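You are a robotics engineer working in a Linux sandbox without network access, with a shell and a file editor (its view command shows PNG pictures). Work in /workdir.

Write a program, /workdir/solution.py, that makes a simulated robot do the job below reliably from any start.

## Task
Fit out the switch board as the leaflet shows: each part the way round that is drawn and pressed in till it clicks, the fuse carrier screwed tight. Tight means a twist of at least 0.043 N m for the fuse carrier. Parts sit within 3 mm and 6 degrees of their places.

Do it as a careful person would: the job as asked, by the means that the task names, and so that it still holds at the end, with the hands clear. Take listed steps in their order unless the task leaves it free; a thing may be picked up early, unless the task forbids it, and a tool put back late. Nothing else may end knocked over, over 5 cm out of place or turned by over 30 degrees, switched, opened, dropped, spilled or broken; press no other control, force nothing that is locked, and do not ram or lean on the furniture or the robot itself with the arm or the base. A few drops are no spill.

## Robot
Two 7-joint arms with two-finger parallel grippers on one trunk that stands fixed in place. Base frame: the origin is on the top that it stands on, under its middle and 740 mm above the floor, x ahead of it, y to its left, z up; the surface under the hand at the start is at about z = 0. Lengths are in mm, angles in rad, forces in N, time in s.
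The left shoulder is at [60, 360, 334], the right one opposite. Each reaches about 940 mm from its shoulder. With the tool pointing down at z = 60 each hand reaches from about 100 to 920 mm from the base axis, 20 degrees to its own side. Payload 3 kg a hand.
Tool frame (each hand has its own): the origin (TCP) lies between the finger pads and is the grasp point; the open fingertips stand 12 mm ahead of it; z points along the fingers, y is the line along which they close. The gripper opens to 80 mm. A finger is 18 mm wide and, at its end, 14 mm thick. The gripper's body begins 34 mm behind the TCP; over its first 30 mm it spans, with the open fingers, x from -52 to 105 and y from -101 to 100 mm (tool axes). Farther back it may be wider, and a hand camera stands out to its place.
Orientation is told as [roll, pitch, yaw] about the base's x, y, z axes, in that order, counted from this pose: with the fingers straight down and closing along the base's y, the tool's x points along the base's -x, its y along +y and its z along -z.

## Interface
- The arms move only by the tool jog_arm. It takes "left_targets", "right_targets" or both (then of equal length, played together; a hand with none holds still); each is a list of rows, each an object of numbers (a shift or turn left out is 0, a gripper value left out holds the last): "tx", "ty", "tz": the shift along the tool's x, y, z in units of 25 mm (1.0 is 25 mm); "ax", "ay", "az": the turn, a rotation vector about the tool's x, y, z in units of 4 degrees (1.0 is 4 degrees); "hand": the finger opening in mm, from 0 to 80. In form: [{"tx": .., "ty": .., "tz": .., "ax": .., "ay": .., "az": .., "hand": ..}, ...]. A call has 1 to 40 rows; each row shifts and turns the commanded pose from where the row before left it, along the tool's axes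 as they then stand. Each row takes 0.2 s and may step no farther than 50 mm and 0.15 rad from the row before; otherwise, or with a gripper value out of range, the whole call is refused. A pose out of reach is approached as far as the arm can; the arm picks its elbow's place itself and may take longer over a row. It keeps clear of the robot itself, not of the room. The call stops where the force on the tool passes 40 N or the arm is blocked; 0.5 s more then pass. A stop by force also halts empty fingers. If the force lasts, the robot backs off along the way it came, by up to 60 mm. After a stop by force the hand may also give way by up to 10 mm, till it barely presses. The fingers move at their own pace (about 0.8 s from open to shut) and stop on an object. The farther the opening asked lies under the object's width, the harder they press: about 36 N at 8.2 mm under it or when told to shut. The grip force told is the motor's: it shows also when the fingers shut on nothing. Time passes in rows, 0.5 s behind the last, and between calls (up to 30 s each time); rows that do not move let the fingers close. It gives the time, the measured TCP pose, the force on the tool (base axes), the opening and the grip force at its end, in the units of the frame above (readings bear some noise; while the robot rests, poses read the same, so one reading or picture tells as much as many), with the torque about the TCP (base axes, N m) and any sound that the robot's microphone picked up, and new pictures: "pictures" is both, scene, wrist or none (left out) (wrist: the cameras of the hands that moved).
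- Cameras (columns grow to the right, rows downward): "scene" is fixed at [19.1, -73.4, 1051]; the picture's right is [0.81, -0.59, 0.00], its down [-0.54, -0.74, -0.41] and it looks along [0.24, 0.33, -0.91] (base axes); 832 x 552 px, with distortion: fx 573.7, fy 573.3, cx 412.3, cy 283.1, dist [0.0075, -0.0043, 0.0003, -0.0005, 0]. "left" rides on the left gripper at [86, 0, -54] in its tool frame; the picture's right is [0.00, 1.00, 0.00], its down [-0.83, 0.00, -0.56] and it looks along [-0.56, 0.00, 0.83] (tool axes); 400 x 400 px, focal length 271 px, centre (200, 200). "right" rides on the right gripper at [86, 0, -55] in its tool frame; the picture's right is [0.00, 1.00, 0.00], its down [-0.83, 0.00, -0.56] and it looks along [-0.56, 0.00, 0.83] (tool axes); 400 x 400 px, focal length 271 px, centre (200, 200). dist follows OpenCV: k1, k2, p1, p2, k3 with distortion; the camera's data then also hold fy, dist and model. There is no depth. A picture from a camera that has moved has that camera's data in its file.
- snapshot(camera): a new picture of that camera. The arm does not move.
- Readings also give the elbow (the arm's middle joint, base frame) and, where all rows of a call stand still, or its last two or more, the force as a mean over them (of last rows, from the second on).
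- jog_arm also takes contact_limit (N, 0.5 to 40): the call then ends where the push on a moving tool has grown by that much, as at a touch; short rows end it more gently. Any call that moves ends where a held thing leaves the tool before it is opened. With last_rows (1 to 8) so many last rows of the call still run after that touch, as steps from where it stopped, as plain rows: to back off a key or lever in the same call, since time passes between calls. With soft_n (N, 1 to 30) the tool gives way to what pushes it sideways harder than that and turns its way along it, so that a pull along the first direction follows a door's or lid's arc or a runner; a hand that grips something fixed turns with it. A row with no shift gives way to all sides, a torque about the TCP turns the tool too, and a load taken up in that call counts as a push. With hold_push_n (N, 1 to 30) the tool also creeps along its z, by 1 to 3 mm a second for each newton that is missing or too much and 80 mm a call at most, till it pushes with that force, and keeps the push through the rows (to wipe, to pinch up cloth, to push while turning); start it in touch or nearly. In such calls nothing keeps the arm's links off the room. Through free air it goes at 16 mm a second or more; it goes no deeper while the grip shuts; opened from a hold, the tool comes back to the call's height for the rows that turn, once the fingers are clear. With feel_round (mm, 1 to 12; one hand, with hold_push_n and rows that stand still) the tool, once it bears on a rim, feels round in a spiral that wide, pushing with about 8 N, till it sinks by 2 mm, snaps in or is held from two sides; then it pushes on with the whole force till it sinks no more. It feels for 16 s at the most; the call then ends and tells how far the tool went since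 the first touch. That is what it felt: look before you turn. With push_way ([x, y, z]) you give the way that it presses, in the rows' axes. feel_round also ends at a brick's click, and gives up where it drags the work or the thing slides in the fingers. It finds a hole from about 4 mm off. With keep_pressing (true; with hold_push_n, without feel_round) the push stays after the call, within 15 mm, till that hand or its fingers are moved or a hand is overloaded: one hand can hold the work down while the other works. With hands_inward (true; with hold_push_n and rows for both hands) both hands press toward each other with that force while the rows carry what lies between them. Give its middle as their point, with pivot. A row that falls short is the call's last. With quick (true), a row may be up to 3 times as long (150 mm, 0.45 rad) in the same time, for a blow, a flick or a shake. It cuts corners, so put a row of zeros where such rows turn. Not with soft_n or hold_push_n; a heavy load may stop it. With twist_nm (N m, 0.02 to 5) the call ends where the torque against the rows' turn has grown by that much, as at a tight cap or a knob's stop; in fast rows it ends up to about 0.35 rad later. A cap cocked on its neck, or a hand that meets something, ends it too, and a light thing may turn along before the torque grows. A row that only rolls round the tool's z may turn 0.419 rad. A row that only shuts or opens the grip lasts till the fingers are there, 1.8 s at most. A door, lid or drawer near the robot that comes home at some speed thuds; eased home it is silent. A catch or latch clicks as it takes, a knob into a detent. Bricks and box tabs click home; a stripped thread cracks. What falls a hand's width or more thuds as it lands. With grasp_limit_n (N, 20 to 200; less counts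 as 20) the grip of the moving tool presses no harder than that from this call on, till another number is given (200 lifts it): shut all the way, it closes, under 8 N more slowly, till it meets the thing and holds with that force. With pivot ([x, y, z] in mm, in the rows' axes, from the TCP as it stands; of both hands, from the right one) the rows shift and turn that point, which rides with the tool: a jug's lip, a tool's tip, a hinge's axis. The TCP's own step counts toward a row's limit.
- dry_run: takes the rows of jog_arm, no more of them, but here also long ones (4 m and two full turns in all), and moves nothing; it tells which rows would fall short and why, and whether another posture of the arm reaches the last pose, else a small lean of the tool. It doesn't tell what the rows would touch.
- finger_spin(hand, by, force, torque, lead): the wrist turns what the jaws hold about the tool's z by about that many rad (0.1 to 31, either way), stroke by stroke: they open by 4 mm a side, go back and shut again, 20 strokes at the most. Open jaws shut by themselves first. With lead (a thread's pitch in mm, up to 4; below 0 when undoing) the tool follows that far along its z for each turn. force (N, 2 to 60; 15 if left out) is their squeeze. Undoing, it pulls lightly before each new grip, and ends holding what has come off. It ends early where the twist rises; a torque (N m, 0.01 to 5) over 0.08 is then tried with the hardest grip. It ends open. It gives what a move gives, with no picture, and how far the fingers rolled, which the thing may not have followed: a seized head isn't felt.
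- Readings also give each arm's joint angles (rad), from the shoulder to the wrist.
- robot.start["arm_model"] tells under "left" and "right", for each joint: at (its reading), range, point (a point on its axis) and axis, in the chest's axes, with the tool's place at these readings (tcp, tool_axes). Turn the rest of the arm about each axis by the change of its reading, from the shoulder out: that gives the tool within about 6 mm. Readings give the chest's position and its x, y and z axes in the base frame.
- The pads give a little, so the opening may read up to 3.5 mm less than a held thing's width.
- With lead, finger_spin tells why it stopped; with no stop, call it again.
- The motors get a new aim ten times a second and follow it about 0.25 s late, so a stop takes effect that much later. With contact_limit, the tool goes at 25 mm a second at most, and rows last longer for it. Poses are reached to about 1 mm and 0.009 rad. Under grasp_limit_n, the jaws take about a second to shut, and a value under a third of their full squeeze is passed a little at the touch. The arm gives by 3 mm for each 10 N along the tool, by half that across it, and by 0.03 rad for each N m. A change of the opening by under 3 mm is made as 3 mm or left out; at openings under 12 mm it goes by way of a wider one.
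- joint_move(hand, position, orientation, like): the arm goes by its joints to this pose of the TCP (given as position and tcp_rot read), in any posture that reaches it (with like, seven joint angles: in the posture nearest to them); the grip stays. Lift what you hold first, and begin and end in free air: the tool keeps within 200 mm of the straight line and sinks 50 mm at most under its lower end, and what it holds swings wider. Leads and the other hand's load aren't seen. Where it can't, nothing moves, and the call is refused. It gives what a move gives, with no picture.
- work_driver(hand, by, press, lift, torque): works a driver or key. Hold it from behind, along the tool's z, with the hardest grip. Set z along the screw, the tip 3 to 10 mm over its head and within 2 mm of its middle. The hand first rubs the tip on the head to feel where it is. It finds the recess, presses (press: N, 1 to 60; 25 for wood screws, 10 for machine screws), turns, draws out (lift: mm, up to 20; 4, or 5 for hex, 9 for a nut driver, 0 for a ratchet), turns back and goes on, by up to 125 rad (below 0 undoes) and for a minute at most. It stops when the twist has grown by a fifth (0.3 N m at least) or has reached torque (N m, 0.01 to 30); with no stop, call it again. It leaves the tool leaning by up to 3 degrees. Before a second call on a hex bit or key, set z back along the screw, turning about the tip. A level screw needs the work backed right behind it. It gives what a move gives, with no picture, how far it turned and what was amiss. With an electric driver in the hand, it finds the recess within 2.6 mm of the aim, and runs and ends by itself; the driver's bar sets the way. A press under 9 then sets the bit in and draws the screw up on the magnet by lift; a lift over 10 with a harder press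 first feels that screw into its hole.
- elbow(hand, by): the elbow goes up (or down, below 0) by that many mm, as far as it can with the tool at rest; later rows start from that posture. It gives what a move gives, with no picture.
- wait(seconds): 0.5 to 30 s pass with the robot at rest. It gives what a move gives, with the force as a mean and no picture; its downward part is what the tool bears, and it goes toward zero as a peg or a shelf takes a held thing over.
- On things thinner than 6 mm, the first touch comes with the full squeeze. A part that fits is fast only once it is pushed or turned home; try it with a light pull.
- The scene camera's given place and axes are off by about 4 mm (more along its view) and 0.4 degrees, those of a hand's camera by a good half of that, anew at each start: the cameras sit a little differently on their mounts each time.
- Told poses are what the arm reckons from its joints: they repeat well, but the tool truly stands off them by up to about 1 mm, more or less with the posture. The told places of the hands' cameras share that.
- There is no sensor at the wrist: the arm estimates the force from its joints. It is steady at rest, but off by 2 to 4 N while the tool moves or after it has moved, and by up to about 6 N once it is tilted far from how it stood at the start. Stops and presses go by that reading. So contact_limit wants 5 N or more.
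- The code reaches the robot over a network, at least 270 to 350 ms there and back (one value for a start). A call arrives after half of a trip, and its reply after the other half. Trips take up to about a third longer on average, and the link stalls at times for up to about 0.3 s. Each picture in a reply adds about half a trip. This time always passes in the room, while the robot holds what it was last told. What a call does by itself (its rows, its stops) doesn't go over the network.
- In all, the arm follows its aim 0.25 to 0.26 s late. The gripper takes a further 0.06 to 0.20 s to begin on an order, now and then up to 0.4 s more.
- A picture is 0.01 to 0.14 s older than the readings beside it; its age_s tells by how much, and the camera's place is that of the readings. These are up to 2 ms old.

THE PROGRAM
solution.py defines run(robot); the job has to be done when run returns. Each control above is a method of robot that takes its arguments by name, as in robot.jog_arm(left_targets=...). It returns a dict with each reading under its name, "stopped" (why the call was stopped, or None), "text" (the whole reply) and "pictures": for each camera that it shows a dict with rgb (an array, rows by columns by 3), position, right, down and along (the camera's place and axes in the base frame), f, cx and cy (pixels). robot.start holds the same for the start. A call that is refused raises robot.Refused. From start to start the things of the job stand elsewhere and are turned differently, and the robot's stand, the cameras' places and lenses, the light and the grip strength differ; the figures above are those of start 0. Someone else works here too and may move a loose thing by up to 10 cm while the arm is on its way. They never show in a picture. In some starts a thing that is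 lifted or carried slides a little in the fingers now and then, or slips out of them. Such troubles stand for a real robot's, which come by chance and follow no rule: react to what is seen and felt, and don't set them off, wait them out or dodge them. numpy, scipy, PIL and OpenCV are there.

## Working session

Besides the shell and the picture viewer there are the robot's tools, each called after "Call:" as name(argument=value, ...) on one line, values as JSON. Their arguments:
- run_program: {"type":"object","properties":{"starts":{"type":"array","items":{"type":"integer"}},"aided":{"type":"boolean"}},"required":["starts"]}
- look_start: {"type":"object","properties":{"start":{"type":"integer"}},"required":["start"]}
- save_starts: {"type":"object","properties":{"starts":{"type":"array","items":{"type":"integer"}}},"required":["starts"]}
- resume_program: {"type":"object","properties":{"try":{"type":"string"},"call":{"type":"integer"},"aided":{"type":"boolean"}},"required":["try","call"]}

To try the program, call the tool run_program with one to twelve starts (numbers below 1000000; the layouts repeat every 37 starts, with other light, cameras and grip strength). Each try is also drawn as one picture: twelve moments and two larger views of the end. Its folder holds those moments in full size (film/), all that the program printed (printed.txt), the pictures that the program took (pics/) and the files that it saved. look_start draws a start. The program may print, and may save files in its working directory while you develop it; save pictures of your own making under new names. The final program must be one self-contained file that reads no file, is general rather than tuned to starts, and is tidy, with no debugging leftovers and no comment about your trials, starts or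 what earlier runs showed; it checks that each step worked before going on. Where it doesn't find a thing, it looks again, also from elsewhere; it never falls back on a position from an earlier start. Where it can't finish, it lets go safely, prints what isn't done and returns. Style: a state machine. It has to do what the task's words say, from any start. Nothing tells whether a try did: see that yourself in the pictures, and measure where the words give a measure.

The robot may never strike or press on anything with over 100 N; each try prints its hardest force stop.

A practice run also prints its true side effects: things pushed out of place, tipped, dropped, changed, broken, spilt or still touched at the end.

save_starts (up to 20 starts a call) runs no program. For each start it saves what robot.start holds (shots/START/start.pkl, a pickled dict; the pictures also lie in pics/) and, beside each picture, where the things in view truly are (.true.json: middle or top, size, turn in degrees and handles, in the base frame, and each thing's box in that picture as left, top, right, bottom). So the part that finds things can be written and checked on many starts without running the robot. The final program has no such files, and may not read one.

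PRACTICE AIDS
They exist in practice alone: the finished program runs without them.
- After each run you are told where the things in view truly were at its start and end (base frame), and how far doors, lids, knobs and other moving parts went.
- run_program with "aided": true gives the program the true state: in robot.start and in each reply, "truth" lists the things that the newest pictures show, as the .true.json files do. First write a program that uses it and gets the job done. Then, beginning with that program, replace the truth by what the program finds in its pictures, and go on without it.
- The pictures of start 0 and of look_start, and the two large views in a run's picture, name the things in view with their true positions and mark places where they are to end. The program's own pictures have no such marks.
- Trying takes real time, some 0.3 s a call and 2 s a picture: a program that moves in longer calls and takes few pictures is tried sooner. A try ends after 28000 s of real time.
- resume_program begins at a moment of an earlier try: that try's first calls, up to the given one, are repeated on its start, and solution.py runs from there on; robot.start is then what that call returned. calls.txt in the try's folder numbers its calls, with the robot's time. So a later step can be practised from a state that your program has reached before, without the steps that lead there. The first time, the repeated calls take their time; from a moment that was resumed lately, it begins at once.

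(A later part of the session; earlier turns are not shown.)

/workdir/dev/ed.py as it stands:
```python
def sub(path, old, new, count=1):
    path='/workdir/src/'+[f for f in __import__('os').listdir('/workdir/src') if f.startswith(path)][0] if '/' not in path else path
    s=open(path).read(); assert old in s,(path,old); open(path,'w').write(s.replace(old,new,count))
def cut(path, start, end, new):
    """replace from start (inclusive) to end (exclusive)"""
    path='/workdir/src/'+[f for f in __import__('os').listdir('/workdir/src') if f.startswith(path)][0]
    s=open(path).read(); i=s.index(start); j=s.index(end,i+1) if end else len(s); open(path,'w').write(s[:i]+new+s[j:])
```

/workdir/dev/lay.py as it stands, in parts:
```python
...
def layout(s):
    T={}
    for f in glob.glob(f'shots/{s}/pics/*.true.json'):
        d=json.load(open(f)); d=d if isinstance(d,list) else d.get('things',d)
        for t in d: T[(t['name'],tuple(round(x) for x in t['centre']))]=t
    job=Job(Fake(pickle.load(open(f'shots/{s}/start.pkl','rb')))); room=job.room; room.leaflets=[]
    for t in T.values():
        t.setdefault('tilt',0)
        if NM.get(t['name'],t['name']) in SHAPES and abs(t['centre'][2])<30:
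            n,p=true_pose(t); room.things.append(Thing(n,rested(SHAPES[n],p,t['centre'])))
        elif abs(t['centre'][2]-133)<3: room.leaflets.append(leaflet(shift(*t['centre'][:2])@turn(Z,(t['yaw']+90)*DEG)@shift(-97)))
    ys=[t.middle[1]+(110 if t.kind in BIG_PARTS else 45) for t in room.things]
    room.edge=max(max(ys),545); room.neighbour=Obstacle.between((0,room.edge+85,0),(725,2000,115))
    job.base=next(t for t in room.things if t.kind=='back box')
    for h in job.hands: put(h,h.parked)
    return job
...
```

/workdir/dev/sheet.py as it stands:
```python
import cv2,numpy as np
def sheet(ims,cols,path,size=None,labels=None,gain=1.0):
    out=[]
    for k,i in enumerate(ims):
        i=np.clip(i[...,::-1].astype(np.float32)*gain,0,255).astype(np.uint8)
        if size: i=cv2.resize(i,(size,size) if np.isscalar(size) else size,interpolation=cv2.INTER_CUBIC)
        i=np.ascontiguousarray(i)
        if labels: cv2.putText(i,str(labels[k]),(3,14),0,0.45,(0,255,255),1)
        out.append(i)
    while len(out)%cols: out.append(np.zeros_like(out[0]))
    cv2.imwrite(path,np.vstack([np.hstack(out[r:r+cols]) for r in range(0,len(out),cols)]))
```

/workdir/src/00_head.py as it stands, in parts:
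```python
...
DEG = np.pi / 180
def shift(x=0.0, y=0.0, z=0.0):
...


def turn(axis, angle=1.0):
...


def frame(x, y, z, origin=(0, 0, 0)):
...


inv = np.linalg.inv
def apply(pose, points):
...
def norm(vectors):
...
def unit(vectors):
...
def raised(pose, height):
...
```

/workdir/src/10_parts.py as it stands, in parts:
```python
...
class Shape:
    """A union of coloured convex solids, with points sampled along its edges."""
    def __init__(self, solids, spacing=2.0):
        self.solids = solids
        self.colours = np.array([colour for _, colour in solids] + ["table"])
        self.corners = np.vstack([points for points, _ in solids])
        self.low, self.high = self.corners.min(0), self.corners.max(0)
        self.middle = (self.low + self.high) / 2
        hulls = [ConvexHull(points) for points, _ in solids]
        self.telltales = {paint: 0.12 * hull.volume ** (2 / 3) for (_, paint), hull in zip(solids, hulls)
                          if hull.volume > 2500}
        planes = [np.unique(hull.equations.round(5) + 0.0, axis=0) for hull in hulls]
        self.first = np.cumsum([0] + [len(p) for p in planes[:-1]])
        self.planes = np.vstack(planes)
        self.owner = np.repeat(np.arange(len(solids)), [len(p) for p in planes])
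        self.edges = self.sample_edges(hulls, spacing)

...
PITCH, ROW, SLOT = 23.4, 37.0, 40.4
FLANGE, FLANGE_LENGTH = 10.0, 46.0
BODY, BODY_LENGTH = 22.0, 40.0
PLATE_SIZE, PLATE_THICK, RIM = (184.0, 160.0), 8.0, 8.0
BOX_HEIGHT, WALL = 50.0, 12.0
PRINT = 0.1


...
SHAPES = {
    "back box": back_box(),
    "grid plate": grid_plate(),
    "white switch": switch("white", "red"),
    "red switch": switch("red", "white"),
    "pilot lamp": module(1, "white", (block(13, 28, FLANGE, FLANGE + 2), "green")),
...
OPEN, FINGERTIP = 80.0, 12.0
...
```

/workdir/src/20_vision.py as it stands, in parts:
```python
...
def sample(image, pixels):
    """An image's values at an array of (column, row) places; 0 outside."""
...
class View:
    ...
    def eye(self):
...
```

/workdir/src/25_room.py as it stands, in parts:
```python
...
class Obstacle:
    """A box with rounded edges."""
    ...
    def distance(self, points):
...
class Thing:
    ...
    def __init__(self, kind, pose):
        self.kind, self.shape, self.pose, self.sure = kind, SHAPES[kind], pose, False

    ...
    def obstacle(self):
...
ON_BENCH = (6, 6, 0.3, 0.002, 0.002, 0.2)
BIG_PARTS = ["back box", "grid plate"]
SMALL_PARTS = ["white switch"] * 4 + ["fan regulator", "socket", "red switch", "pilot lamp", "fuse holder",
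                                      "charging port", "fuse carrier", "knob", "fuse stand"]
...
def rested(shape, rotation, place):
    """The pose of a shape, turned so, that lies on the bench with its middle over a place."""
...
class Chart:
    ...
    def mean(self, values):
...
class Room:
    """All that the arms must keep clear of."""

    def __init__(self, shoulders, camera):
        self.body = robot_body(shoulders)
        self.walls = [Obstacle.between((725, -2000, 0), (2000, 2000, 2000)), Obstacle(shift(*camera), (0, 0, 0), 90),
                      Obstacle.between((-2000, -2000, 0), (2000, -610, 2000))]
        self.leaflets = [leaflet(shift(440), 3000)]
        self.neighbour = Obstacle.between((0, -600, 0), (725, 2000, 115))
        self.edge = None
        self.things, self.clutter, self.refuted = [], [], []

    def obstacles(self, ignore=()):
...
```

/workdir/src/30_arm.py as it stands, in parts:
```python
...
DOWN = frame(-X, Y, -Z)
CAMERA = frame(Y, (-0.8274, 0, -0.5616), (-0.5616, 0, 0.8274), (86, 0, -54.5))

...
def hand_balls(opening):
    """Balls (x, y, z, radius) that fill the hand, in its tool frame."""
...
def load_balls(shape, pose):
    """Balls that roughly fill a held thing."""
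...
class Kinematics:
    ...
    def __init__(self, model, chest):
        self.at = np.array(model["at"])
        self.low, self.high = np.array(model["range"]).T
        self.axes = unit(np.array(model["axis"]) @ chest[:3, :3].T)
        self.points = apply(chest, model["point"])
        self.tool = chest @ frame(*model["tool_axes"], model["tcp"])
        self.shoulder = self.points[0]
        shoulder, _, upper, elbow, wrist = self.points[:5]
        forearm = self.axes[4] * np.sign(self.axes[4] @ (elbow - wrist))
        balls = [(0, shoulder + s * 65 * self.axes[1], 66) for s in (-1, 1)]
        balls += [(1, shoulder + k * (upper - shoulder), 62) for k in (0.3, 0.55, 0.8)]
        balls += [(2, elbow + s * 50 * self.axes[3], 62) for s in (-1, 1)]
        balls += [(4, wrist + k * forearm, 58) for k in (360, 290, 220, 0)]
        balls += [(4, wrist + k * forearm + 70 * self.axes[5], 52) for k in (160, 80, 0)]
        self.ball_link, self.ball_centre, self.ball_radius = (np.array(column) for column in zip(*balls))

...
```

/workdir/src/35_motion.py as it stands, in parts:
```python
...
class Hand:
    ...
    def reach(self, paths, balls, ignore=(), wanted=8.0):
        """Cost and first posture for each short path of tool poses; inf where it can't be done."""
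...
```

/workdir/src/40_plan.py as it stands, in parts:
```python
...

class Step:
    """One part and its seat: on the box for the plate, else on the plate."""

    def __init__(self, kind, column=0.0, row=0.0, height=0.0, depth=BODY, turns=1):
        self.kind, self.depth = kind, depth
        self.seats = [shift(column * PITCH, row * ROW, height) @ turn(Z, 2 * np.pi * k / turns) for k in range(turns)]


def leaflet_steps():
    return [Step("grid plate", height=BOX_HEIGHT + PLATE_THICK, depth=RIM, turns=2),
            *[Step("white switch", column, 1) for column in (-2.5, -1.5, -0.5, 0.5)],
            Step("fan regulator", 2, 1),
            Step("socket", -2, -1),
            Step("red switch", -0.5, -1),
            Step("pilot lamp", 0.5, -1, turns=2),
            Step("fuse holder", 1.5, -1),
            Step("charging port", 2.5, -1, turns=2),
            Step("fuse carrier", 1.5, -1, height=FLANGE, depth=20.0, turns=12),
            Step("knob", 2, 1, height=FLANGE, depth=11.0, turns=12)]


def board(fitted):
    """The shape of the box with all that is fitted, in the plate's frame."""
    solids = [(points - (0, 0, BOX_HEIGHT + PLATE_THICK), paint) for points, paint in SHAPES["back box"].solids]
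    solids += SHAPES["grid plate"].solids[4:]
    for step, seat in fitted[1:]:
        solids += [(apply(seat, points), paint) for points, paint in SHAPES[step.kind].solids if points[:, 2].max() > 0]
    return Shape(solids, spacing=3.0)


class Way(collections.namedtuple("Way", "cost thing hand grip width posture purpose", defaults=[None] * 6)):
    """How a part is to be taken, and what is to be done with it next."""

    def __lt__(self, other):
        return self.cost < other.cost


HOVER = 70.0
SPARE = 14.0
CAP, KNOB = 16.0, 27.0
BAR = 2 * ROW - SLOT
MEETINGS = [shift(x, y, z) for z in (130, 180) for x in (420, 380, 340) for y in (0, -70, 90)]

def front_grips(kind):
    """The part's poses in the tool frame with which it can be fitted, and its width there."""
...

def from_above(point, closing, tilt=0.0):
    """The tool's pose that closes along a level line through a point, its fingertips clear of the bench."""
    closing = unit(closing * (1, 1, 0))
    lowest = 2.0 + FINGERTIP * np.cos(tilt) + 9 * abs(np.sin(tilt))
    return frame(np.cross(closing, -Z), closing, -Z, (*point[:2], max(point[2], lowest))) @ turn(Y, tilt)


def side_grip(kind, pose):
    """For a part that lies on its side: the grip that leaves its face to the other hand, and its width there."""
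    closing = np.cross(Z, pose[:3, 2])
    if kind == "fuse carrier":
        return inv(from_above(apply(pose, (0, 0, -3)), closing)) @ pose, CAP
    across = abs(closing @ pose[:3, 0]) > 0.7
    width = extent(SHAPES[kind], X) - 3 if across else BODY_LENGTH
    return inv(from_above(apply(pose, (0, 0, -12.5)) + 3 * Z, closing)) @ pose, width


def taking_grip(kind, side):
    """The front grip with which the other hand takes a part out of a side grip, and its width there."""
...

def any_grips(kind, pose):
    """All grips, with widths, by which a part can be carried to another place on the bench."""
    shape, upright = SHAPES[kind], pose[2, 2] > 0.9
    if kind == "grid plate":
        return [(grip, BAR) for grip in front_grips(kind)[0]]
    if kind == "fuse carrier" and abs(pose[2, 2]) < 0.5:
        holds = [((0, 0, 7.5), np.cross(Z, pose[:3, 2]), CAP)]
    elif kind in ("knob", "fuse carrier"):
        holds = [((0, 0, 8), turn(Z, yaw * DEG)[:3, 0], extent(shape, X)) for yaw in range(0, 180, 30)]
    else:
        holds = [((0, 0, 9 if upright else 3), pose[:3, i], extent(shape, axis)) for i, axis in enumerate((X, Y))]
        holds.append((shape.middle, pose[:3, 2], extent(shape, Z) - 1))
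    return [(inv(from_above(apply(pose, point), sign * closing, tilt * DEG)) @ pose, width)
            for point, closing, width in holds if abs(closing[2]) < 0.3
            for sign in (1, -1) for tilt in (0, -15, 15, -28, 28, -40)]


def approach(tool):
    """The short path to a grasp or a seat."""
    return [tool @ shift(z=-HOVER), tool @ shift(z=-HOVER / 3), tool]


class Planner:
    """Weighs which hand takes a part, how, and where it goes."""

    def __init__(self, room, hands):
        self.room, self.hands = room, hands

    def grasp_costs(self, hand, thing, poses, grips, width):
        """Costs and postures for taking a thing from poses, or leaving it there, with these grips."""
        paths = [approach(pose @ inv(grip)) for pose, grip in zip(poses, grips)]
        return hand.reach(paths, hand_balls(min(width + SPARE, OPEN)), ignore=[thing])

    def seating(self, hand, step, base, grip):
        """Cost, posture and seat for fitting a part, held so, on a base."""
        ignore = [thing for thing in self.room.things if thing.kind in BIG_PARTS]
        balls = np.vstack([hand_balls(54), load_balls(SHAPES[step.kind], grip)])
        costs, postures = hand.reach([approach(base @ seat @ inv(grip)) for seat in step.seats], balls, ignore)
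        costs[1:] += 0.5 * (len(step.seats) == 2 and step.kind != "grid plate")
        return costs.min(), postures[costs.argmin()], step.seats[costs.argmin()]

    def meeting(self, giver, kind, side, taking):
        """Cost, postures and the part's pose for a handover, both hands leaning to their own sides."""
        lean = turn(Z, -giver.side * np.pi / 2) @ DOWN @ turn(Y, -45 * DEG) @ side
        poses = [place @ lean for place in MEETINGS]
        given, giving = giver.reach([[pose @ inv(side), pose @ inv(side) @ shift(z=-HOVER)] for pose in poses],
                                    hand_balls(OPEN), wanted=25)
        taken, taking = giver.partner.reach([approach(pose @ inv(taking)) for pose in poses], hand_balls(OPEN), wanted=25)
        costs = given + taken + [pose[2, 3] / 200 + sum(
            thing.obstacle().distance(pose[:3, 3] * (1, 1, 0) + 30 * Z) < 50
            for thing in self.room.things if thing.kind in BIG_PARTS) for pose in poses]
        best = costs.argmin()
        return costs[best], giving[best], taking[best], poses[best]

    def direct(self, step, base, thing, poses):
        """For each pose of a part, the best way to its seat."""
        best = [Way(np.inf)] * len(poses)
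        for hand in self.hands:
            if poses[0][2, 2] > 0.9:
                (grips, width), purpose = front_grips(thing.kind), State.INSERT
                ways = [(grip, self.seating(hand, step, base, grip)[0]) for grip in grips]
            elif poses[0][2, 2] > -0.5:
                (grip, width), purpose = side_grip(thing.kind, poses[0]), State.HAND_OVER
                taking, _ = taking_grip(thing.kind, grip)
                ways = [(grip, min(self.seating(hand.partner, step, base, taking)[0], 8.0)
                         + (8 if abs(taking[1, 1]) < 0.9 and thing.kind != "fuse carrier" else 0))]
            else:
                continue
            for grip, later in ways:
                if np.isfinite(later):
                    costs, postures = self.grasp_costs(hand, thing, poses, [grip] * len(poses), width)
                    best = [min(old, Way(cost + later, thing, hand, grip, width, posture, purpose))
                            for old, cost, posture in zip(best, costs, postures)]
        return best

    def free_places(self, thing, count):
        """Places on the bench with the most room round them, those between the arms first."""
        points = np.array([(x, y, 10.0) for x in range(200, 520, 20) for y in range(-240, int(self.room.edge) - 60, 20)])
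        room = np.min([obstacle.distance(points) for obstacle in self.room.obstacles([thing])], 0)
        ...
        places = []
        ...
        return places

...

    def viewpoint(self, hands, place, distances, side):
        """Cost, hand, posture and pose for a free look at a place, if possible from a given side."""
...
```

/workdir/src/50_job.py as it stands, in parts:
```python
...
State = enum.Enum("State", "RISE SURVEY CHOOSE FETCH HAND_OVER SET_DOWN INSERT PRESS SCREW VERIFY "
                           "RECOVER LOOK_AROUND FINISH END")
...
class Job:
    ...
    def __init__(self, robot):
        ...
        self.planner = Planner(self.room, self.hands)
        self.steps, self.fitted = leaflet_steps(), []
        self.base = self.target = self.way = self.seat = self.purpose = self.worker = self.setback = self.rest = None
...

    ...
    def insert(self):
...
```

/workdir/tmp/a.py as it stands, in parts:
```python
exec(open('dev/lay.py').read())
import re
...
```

```bash
cd /workdir
python3 - <<'E'
exec(open('dev/ed.py').read())
sub('30','''        self.axes = unit(''','''        self.high[3] = min(self.high[3], FOLDED)
        self.axes = unit(''')
sub('30','''CAMERA = frame(''','''FOLDED = 2.81
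CAMERA = frame(''')
cut('40','def any_grips','def approach','''def carrying_grips(thing, skews=(0,), rises=(0,), offsets=(0,)):
    """(doubt, grip, width) for carrying a thing to another place; skewed, shallow and off-centre grips are doubtful."""
    shape, pose = thing.shape, thing.pose
    if thing.kind == "grid plate":
        return [(0, grip, BAR) for grip in front_grips(thing.kind)[0]]
    if thing.kind == "back box":
        return [(0, inv(turn(Z, k * np.pi / 2) @ shift((PLATE_SIZE[k % 2] - WALL) / 2, 0, BOX_HEIGHT - 8)
                        @ turn(Z, yaw * DEG) @ DOWN), WALL) for k in range(4) for yaw in (-90, 90)]
    corners, top = apply(pose, shape.corners), apply(pose, shape.solids[-1 if thing.kind == "fuse carrier" else 0][0])
    middle, height = top.mean(0), top[:, 2].max() + (FLANGE if thing.kind in MODULES and pose[2, 2] > 0.9 else 0)
    heading = np.arctan2(*pose[1::-1, 2 if abs(pose[2, 2]) < 0.5 else 0])
    grips = []
    for k, skew, rise, offset, tilt in itertools.product(range(4), skews, rises, offsets, TILTS):
        closing = turn(Z, heading + (90 * k + skew) * DEG)[:3, 0]
        span = corners @ closing
        point = middle + closing * ((span.max() + span.min()) / 2 - middle @ closing) + offset * np.cross(closing, Z)
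        tool = from_above((*point[:2], height - 8), closing, tilt * DEG)
        doubt = abs(tilt) / 50 + 0.7 * bool(rise) + 0.5 * bool(offset) + 1.5 * bool(skew) * (thing.kind != "knob")
        grips.append((doubt, inv(raised(tool, rise * (height - 10 - (tool[2, 3] - 14)))) @ pose, round(np.ptp(span))))
    return grips


''')
E
grep -n "MODULE" src/*.py
```

```text
src/25_room.py:75:MODULE_RESTS = [np.eye(4), turn(Y, -86 * DEG), turn(X, 83 * DEG), turn(X, np.pi)]
src/25_room.py:113:            for rest in RESTS.get(group[0], MODULE_RESTS):
src/40_plan.py:100:    middle, height = top.mean(0), top[:, 2].max() + (FLANGE if thing.kind in MODULES and pose[2, 2] > 0.9 else 0)
```

```bash
cd /workdir; python3 - <<'E'
exec(open('dev/ed.py').read())
sub('10','''        self.telltales = {paint: 0.12 * hull.volume ** (2 / 3) for (_, paint), hull in zip(solids, hulls)
                          if hull.volume > 2500}
''','''        large = [(solid, hull.volume) for solid, hull in zip(solids, hulls) if hull.volume > 2500]
        self.bulk = np.array([point for (points, _), _ in large for point in points])
        self.telltales = {paint: 0.12 * volume ** (2 / 3) for (_, paint), volume in large}
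''')
cut('40','def from_above','def side_grip','''def from_above(point, closing, tilt=0.0, tips=2.0):
    """The tool's pose that closes along a level line over a point, with its fingertips at a given height."""
    closing = unit(closing * (1, 1, 0))
    height = tips + FINGERTIP * np.cos(tilt) + 9 * abs(np.sin(tilt))
    return frame(np.cross(closing, -Z), closing, -Z, (*point[:2], height)) @ turn(Y, tilt)


''')
sub('40','''    return inv(from_above(apply(pose, (0, 0, -12.5)) + 3 * Z, closing)) @ pose, width
''','''    point = apply(pose, (0, 0, -12.5))
    return inv(from_above(point, closing, tips=max(point[2] - 9, 2))) @ pose, width
''')
cut('40','def carrying_grips','def approach','''def carrying_grips(thing):
    """(doubt, grip, width) for carrying a thing to another place, the least doubtful first."""
    if thing.kind == "grid plate":
        return [(0, grip, BAR) for grip in front_grips(thing.kind)[0]]
    if thing.kind == "back box":
        return [(0, inv(turn(Z, k * np.pi / 2) @ shift((PLATE_SIZE[k % 2] - WALL) / 2, 0, BOX_HEIGHT - 8)
                        @ turn(Z, yaw * DEG) @ DOWN), WALL) for k in range(4) for yaw in (-90, 90)]
    pose, grips = thing.pose, []
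    bulk = apply(pose, thing.shape.bulk)
    heading = np.arctan2(*pose[1::-1, 2 if abs(pose[2, 2]) < 0.5 else 0])
    for yaw in range(0, 360, 15):
        closing, beside = turn(Z, heading + yaw * DEG)[:3, :2].T
        span, breadth = apply(pose, thing.shape.corners) @ closing, bulk @ beside
        skew = 0 if yaw % 90 == 0 or thing.kind == "knob" else 2 + abs(np.sin(2 * yaw * DEG))
        for offset, depth, tilt in itertools.product((0, -0.25, 0.25), (18, 11), TILTS):
            point = (closing * (span.min() + np.ptp(span) / 2)
                     + beside * (breadth.min() + np.ptp(breadth) * (0.5 + offset)))
            tool = from_above(point, closing, tilt * DEG, max(bulk[:, 2].max() - depth, 2))
            doubt = skew + abs(tilt) / 50 + 2 * abs(offset) + (18 - depth) / 12
            grips.append((doubt, inv(tool) @ pose, 4 * np.ceil(np.ptp(span) / 4)))
    return sorted(grips, key=lambda grip: grip[0])


''')
sub('40','''MEETINGS =''','''TILTS = (0, -8, 8, -16, 16, -24, 24, -31, 33, 43, 53)
MEETINGS =''')
cut('40','    def free_places','    def viewpoint','''    def pickups(self, thing):
        """The best ways to lift a thing from where it lies."""
        ways, grips = [], carrying_grips(thing)
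        for start in range(0, len(grips), 130):
            if ways and min(ways).cost < grips[start][0] + 0.6:
                break
            some = sorted(grips[start:start + 130], key=lambda grip: grip[2])
            for width, group in itertools.groupby(some, key=lambda grip: grip[2]):
                doubts, alike, _ = zip(*group)
                for hand in self.hands:
                    costs, postures = self.grasp_costs(hand, thing, [thing.pose] * len(alike), alike, width)
                    ways += [Way(cost, thing, hand, grip, width, posture, State.SET_DOWN)
                             for cost, grip, posture in zip(costs + doubts, alike, postures) if np.isfinite(cost)]
        return sorted(ways)[:6]

    def free_poses(self, thing, rest):
        """Poses on the bench with the most room round them, those between the arms first."""
        cell = 10
        xs, ys = np.arange(100, 620, cell), np.arange(-340, self.room.edge, cell)
        points = np.stack(np.broadcast_arrays(xs[:, None], ys, 10.0), -1)
        obstacles = self.room.obstacles([thing]) + self.reserved
        room = np.float32(np.min([obstacle.distance(points) for obstacle in obstacles], 0))
        points = points[(points[..., 0] > 190) & (points[..., 0] < 520)]
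        poses = []
        for yaw in range(0, 360, 30):
            pose = rested(thing.shape, turn(Z, yaw * DEG) @ rest, (0, 0))
            outline = points[:, None] + apply(pose, load_balls(thing.shape, np.eye(4))[:, :3])
            free = sample(room, (outline[..., 1::-1] - (ys[0], xs[0])) / cell).min(1) - 14
            merit = np.where(free > 4, np.minimum(free, 60) - 0.08 * norm(points - (370, 40, 10)), -np.inf)
            for _ in range(6):
                if np.isfinite(merit.max()):
                    place = points[merit.argmax()]
                    poses.append(shift(*place[:2]) @ pose)
                    merit[norm(points - place) < 60] = -np.inf
        return poses

    def board_costs(self, thing, poses):
        """How awkward the steps to come are, with the box or the board at each of these poses."""
        plate = shift(z=BOX_HEIGHT + PLATE_THICK) if thing.kind == "back box" else np.eye(4)
        seats = [(step.kind, (np.eye(4) if step.kind == "grid plate" else plate) @ step.seats[0])
                 for step in self.steps if step.kind != "knob"]
        worst = np.zeros(len(poses))
        for kind, seat in seats[:2] + seats[-7:-5] + seats[-2:-1]:
            grips = front_grips(kind)[0][:4]
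            paths = [approach(pose @ seat @ inv(grip)) for pose in poses for grip in grips]
            costs = [hand.reach(paths, hand_balls(54), self.room.things)[0].reshape(len(poses), -1) for hand in self.hands]
            worst = np.maximum(worst, np.hstack(costs).min(1))
        return worst

    def destinations(self, thing, rest):
        """Poses at which a thing may be left, and what each costs from there on."""
        poses = self.free_poses(thing, rest)
        if not poses:
            return poses, np.zeros(0)
        if thing is self.base:
            return poses, self.board_costs(thing, poses)
        return poses, np.minimum([way.cost for way in self.direct(thing, poses)], 30)

    def detour(self, thing):
        """The best way to carry a thing to a better place."""
        starts = self.pickups(thing)
        poses, later = self.destinations(thing, thing.pose) if starts else ([], [])
        ways = [Way(np.inf)]
        for way in starts if poses else []:
            costs, _ = self.grasp_costs(way.hand, thing, poses, [way.grip] * len(poses), way.width)
            ways.append(way._replace(cost=way.cost + 1 + (costs + later).min()))
        return min(ways)

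    def way_to_seat(self, things):
        """The best way to bring one of these parts nearer to its seat."""
        way = min(self.direct(thing, [thing.pose])[0] for thing in things)
        return way if way.cost < 6 else min(way, *[self.detour(thing) for thing in things])

    def way_to_free(self, thing):
        """The best way to carry off a neighbour that keeps the hands from a thing."""
        others = [other for other in self.room.things if other is not thing and other.kind != "fuse stand"
                  and other.obstacle().distance(thing.middle) < 170]
        others.sort(key=lambda other: other.obstacle().distance(thing.middle) + 60 * (other is self.base))
        self.reserved = [Obstacle(shift(*thing.middle), (0, 0, 0), 150)]
        for helps_alone in (True, False):
            for other in others:
                with self.room.changed(other, None):
                    helps = not helps_alone or self.pickups(thing)
                way = self.detour(other) if helps else Way(np.inf)
                if np.isfinite(way.cost):
                    return way
        return Way(np.inf)

''')
E
echo
```

```text
(no output)
```

```bash
cd /workdir; python3 - <<'E'
exec(open('dev/ed.py').read())
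cut('40','class Step:','HOVER = 70','''class Step:
    """One part and its seat, in the frame of the box."""

    def __init__(self, kind, column=0.0, row=0.0, height=0.0, depth=BODY, turns=1):
        self.kind, self.depth = kind, depth
        self.seats = [shift(column * PITCH, row * ROW, DECK + height) @ turn(Z, 2 * np.pi * k / turns)
                      for k in range(turns)]


STEPS = [Step("grid plate", depth=RIM, turns=2),
         *[Step("white switch", column, 1) for column in (-2.5, -1.5, -0.5, 0.5)],
         Step("fan regulator", 2, 1),
         Step("socket", -2, -1),
         Step("red switch", -0.5, -1),
         Step("pilot lamp", 0.5, -1, turns=2),
         Step("fuse holder", 1.5, -1),
         Step("charging port", 2.5, -1, turns=2),
         Step("fuse carrier", 1.5, -1, height=FLANGE, depth=20.0, turns=12),
         Step("knob", 2, 1, height=FLANGE, depth=11.0, turns=12)]


def board(steps):
    """The shape of the box with the parts of these steps on it."""
    solids = list(SHAPES["back box"].solids)
    for step in steps:
        hidden = -PLATE_THICK if step.kind == "grid plate" else 0
        solids += [(apply(step.seats[0], points), paint) for points, paint in SHAPES[step.kind].solids
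                   if points[:, 2].max() > hidden]
    return Shape(solids, spacing=3.0)


class Way(collections.namedtuple("Way", "cost thing hand grip width posture purpose spare", defaults=[None] * 6 + [()])):
    """How a thing is to be taken, what is to be done with it next, and what space it has to spare."""

    def __lt__(self, other):
        return self.cost < other.cost

    def __bool__(self):
        return bool(np.isfinite(self.cost))


NO_WAY = Way(np.inf)
''')
cut('40','def carrying_grips','    pose, grips = thing.pose','''def carrying_grips(thing):
    """(doubt, grip, width) for carrying a thing to another place, the least doubtful first."""
    if thing.kind in ("grid plate", "board"):
        return [(0, grip @ shift(z=-DECK * (thing.kind == "board")), BAR) for grip in front_grips("grid plate")[0]]
    if thing.kind == "back box":
        return [(0, inv(turn(Z, k * np.pi / 2) @ shift((PLATE_SIZE[k % 2] - WALL) / 2, 0, BOX_HEIGHT - 8)
                        @ turn(Z, yaw * DEG) @ DOWN), WALL) for k in range(4) for yaw in (-90, 90)]
''')
cut('40','class Planner','    def grasp_costs','''class Planner:
    """Weighs which thing is taken next, by which hand and how, and where it goes."""

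    def __init__(self, room, hands):
        self.room, self.hands = room, hands

''')
cut('40','    def seating','    def meeting','''    def seating(self, hand, step, grip):
        """Cost, posture and seat for fitting a part that is held so."""
        balls = np.vstack([hand_balls(54), load_balls(SHAPES[step.kind], grip)])
        paths = [approach(self.room.base.pose @ seat @ inv(grip)) for seat in step.seats]
        costs, postures = hand.reach(paths, balls, self.room.things)
        costs[1:] += 0.5 * (len(step.seats) == 2 and step.kind != "grid plate")
        return costs.min(), postures[costs.argmin()], step.seats[costs.argmin()]

''')
cut('40','    def direct','    def pickups','''    def direct(self, step, thing, poses):
        """For each pose of a part, the best way to its seat."""
        best = [NO_WAY] * len(poses)
        for hand in self.hands:
            if poses[0][2, 2] > 0.9:
                (grips, width), purpose = front_grips(thing.kind), State.INSERT
                ways = [(grip, self.seating(hand, step, grip)[0]) for grip in grips]
            elif poses[0][2, 2] > -0.5:
                (grip, width), purpose = side_grip(thing.kind, poses[0]), State.HAND_OVER
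                taking, _ = taking_grip(thing.kind, grip)
                ways = [(grip, min(self.seating(hand.partner, step, taking)[0], 4.0)
                         + (4 if abs(taking[1, 1]) < 0.9 and thing.kind != "fuse carrier" else 0))]
            else:
                continue
            for grip, later in ways:
                if np.isfinite(later):
                    costs, postures = self.grasp_costs(hand, thing, poses, [grip] * len(poses), width)
                    best = [min(old, Way(cost + later, thing, hand, grip, width, posture, purpose))
                            for old, cost, posture in zip(best, costs, postures)]
        return best

''')
sub('40','def free_poses(self, thing, rest):','def free_poses(self, thing, rest, spare):')
sub('40','self.room.obstacles([thing]) + self.reserved','self.room.obstacles([thing]) + list(spare)')
cut('40','    def board_costs','    def viewpoint','''    def board_costs(self, poses):
        """How awkward the outermost seats are to reach, with the box at each of these poses."""
        worst = np.zeros(len(poses))
        for step in [STEPS[i] for i in (0, 1, 5, 6, 10)]:
            grips = front_grips(step.kind)[0]
            paths = [approach(pose @ step.seats[0] @ inv(grip)) for pose in poses for grip in grips]
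            costs = [hand.reach(paths, hand_balls(54), self.room.things)[0] for hand in self.hands]
            worst = np.maximum(worst, np.min(costs, 0).reshape(len(poses), -1).min(1))
        return worst

    def destinations(self, thing, rest, spare):
        """Poses at which a thing may be left, and what each costs from there on."""
        poses = self.free_poses(thing, rest, spare)
        if not poses:
            return poses, np.zeros(0)
        if thing is self.room.base:
            return poses, self.board_costs(poses)
        step = next(step for step in self.room.steps if step.kind == thing.kind)
        return poses, np.minimum([way.cost for way in self.direct(step, thing, poses)], 30)

    def detour(self, thing, spare=()):
        """The best way to carry a thing to a better place."""
        starts = self.pickups(thing)
        poses, later = self.destinations(thing, thing.pose, spare) if starts else ([], [])
        ways = [NO_WAY]
        for way in starts if poses else []:
            costs, _ = self.grasp_costs(way.hand, thing, poses, [way.grip] * len(poses), way.width)
            ways.append(way._replace(cost=way.cost + 1 + (costs + later).min(), spare=spare))
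        return min(ways)

    def make_room(self, thing):
        """The way to carry off a neighbour that keeps the hands from a thing, the culprit first if there is one."""
        room, spare = self.room, [Obstacle(shift(*thing.middle), (0, 0, 0), 150)]
        fixed = [thing] + [other for other in room.things if other.kind == "fuse stand"] + [room.base] * (room.done > 1)
        distances = {other: thing.obstacle().distance(other.obstacle().corners()).min() + 200 * (other is room.base)
                     for other in room.things if other not in fixed and other.obstacle().distance(thing.middle) < 190}
        near = sorted(distances, key=distances.get)
        for other in itertools.chain((other for other in near if self.frees(thing, [other])), near):
            way = self.detour(other, spare)
            if way:
                return way
        return NO_WAY

    def frees(self, thing, others, base=None):
        """Whether a thing can be lifted well once others are gone, if given with another shape on the box."""
        things, shape = self.room.things, self.room.base.shape
        self.room.things, self.room.base.shape = [each for each in things if each not in others], base or shape
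        ways = self.pickups(thing)
        self.room.things, self.room.base.shape = things, shape
        return bool(ways) and ways[0].cost < (4 if base is None else 3)

    def preparation(self):
        """While the board is bare: the way to move it if it stands badly, or a part that it would shut in."""
        room, finished = self.room, board(STEPS[:-2])
        if self.board_costs([room.base.pose])[0] > 4:
            return self.detour(room.base) or self.make_room(room.base)
        loose = [thing for thing in room.things if thing is not room.base and thing.kind != "fuse stand"]
        for thing in loose:
            if (thing.kind in SMALL_PARTS and room.base.obstacle().distance(thing.middle) < 170
                    and not self.frees(thing, loose, finished)):
                way = self.detour(thing)
                way = way if way.cost < 7 else self.make_room(thing) or way
                if way:
                    return way
        return NO_WAY

    def next_way(self, parts):
        """The best way to bring one of these parts nearer to its seat."""
        way = min(self.direct(self.room.steps[0], thing, [thing.pose])[0] for thing in parts)
        if way.cost > 3.5:
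            way = min(way, *[self.detour(thing) for thing in parts])
        return way or min(self.make_room(thing) for thing in parts)

''')
sub('10','BOX_HEIGHT, WALL = 50.0, 12.0\n','BOX_HEIGHT, WALL = 50.0, 12.0\nDECK = BOX_HEIGHT + PLATE_THICK\n')
sub('25','BIG_PARTS = ["back box", "grid plate"]','BIG_PARTS = ["back box", "grid plate", "board"]')
sub('25','''        self.edge = None
        self.things, self.clutter, self.refuted = [], [], []
''','''        self.edge = self.base = None
        self.things, self.clutter, self.refuted = [], [], []
        self.done = 0

    @property
    def steps(self):
        """The leaflet's steps that are still to do."""
        return STEPS[self.done:]
''')
sub('25','"""All that the arms must keep clear of."""','"""What stands where, and how far the board is fitted out."""')
sub('25','self.kind, self.shape, self.pose, self.sure = kind, SHAPES[kind], pose, False','self.kind, self.shape, self.pose, self.sure = kind, SHAPES[kind], pose, False')
E
sed -i 's/job.base=next/room.base=next/' dev/lay.py
sed -i 's/self.steps, self.fitted = leaflet_steps(), \[\]/pass/' src/50_job.py
cat > dev/plan1.py <<'E'
exec(open('dev/lay.py').read())
for s in map(int,sys.argv[1:]):
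    job=layout(s); room=job.room; P=job.planner; out=[]; t0=time.time(); n=0
    while room.steps and n<30:
        step=room.steps[0]; parts=[t for t in room.things if t.kind==step.kind]
        if parts:
            way=P.preparation() if room.done<2 else NO_WAY; tag='P' if way else ''
            way=way or P.next_way(parts); th=way.thing or parts[0]
            txt='%s%s%s%s %.1f'%(tag,'B'*bool(way.spare),th.kind.split()[-1][:4],tuple(th.middle[:2].round().astype(int).tolist()),way.cost)
            if way and way.purpose is State.SET_DOWN:
                poses,later=P.destinations(th,th.pose,way.spare); c,_=P.grasp_costs(way.hand,th,poses,[way.grip]*len(poses),way.width)
                th.pose=poses[(c+later).argmin()]; n+=1
                out.append(txt+('>%d,%d'%tuple(th.middle[:2]) if th is room.base else '')); continue
            room.things.remove(th)
            if way.cost>3.5: out.append(txt+'!!'*(not way))
        room.done+=1; room.base.kind='board'; room.base.shape=board(STEPS[:room.done])
    print(s,' '.join(out).replace(', ',','),'%.0fs'%(time.time()-t0),flush=True)
E
(python3 dev/plan1.py $(seq 0 2 24) > tmp/p0.txt &  python3 dev/plan1.py $(seq 1 2 23) > tmp/p1.txt; wait); sort -n tmp/p0.txt tmp/p1.txt
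```

```text
0 Pcarr(233,427) 4.8 plat(419,453) 4.5 regu(458,170) 1.7 swit(108,-40) 3.1 lamp(94,231) 3.6 19s
1 sock(339,51) 2.0 swit(480,-49) 1.5 port(112,27) 2.6 carr(219,250) 2.1 17s
2 swit(175,232) 2.7 swit(77,59) 3.1 regu(491,65) 2.0 sock(421,-59) 1.4 swit(269,-15) 2.6 carr(255,285) 2.0 18s
3 swit(209,83) 1.8 regu(411,-42) 1.9 swit(307,-36) 2.1 port(501,215) 2.2 carr(280,253) 2.3 knob(192,341) 2.6 20s
4 Pswit(179,281) 3.7 PBbox(345,261) 1.3>510,-240 swit(405,-112) 1.5 hold(179,343) 3.4 knob(169,473) 3.3 30s
5 Pbox(357,441) 1.4>310,-90 swit(152,77) 1.9 sock(571,83) 1.6 swit(198,297) 3.2 port(206,363) 2.6 knob(204,463) 3.3 22s
6 Pbox(413,530) 1.4>310,20 regu(202,272) 2.0 swit(261,420) 2.5 lamp(246,197) 1.9 port(199,496) 3.9 knob(274,555) 2.4 21s
7 swit(217,-75) 2.5 swit(85,92) 3.4 swit(164,-272) 3.4 sock(443,57) 3.1 swit(101,-12) 3.7 carr(305,223) 2.1 knob(168,59) 3.5 28s
8 sock(494,156) 1.8 swit(129,-34) 2.8 hold(284,-41) 2.7 14s
9 Pbox(415,456) 2.0>490,-110 swit(541,91) 1.5 swit(232,373) 2.5 swit(187,432) 4.0 port(113,234) 2.9 21s
10 swit(363,-30) 1.5 swit(262,57) 1.6 swit(489,-21) 4.6 carr(200,254) 2.0 20s
11 Pswit(117,-29) 3.4 Pcarr(85,37) 5.1 regu(474,-287) 1.7 swit(455,84) 2.2 hold(67,-189) 2.6 knob(65,208) 2.9 24s
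12 swit(245,-56) 1.5 swit(183,94) 3.6 lamp(126,-12) 2.2 port(112,154) 2.1 carr(474,154) 4.3 19s
13 plat(423,430) 2.7 swit(172,253) 2.2 swit(100,-6) 2.9 regu(486,229) 1.9 sock(86,150) 2.5 hold(487,152) 2.1 carr(206,139) 1.8 knob(141,512) 4.0 24s
14 swit(448,-217) 1.7 swit(221,-76) 1.8 swit(439,78) 2.0 swit(305,-64) 2.7 carr(224,193) 2.8 25s
15 Pbox(240,342) 1.4>360,-60 swit(137,80) 2.2 swit(415,84) 1.6 15s
16 Pswit(229,317) 4.2 plat(449,548) 1.6 swit(201,235) 2.2 swit(61,100) 3.8 hold(505,256) 2.4 knob(233,470) 3.0 30s
17 plat(422,544) 4.1 swit(115,50) 3.1 sock(493,303) 1.9 swit(483,130) 2.5 port(195,189) 2.1 carr(210,288) 4.2 18s
18 Pbox(354,451) 1.3>500,-110 swit(219,246) 1.7 12s
19 Pbox(358,430) 1.4>330,-90 swit(158,255) 2.4 hold(179,417) 4.4 16s
20 Pswit(484,120) 2.6 swit(230,291) 2.7 regu(603,-175) 1.4 swit(218,67) 2.5 hold(70,64) 3.3 carr(493,190) 4.2 knob(184,388) 4.0 24s
21 swit(365,12) 1.4 swit(263,-20) 1.9 port(245,255) 2.5 15s
22 plat(365,428) 4.4 swit(519,-104) 2.0 swit(199,-218) 2.8 13s
23 swit(331,-51) 3.3 swit(110,32) 3.2 hold(226,132) 2.0 15s
24 swit(210,209) 1.9 carr(492,160) 3.2 12s
```

```bash
cd /workdir; python3 - <<'E'
import pickle,numpy as np
looks,_=pickle.load(open('runs/016_start15/log.pkl','rb'))
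for r in looks[-3:]: print(r['n'],r['pose'][:3,3].round(),[(t['centre'],t['yaw'],t.get('tilt')) for t in r['truth'] if 'box' in t['name']])
E
ls runs/016_start15/pics | tail -4; python3 - <<'E'
import sys,glob; sys.path.insert(0,'/workdir/dev')
from sheet import *
fs=sorted(glob.glob('/workdir/runs/016_start15/pics/*t.png'))[-3:]
sheet([cv2.imread(f)[...,::-1] for f in fs],3,'/workdir/tmp/a.png',size=330)
E
```

```text
185 [314. 337. 112.] [([240.0, 342.0, 25.0], -92.0, 0)]
189 [314. 339.  67.] [([240.0, 343.0, 50.0], -92.0, 0)]
194 [389. 338. 132.] [([313.0, 345.0, 35.0], -93.0, 9)]
321_right.json
321_right.png
326_right.json
326_right.png
```

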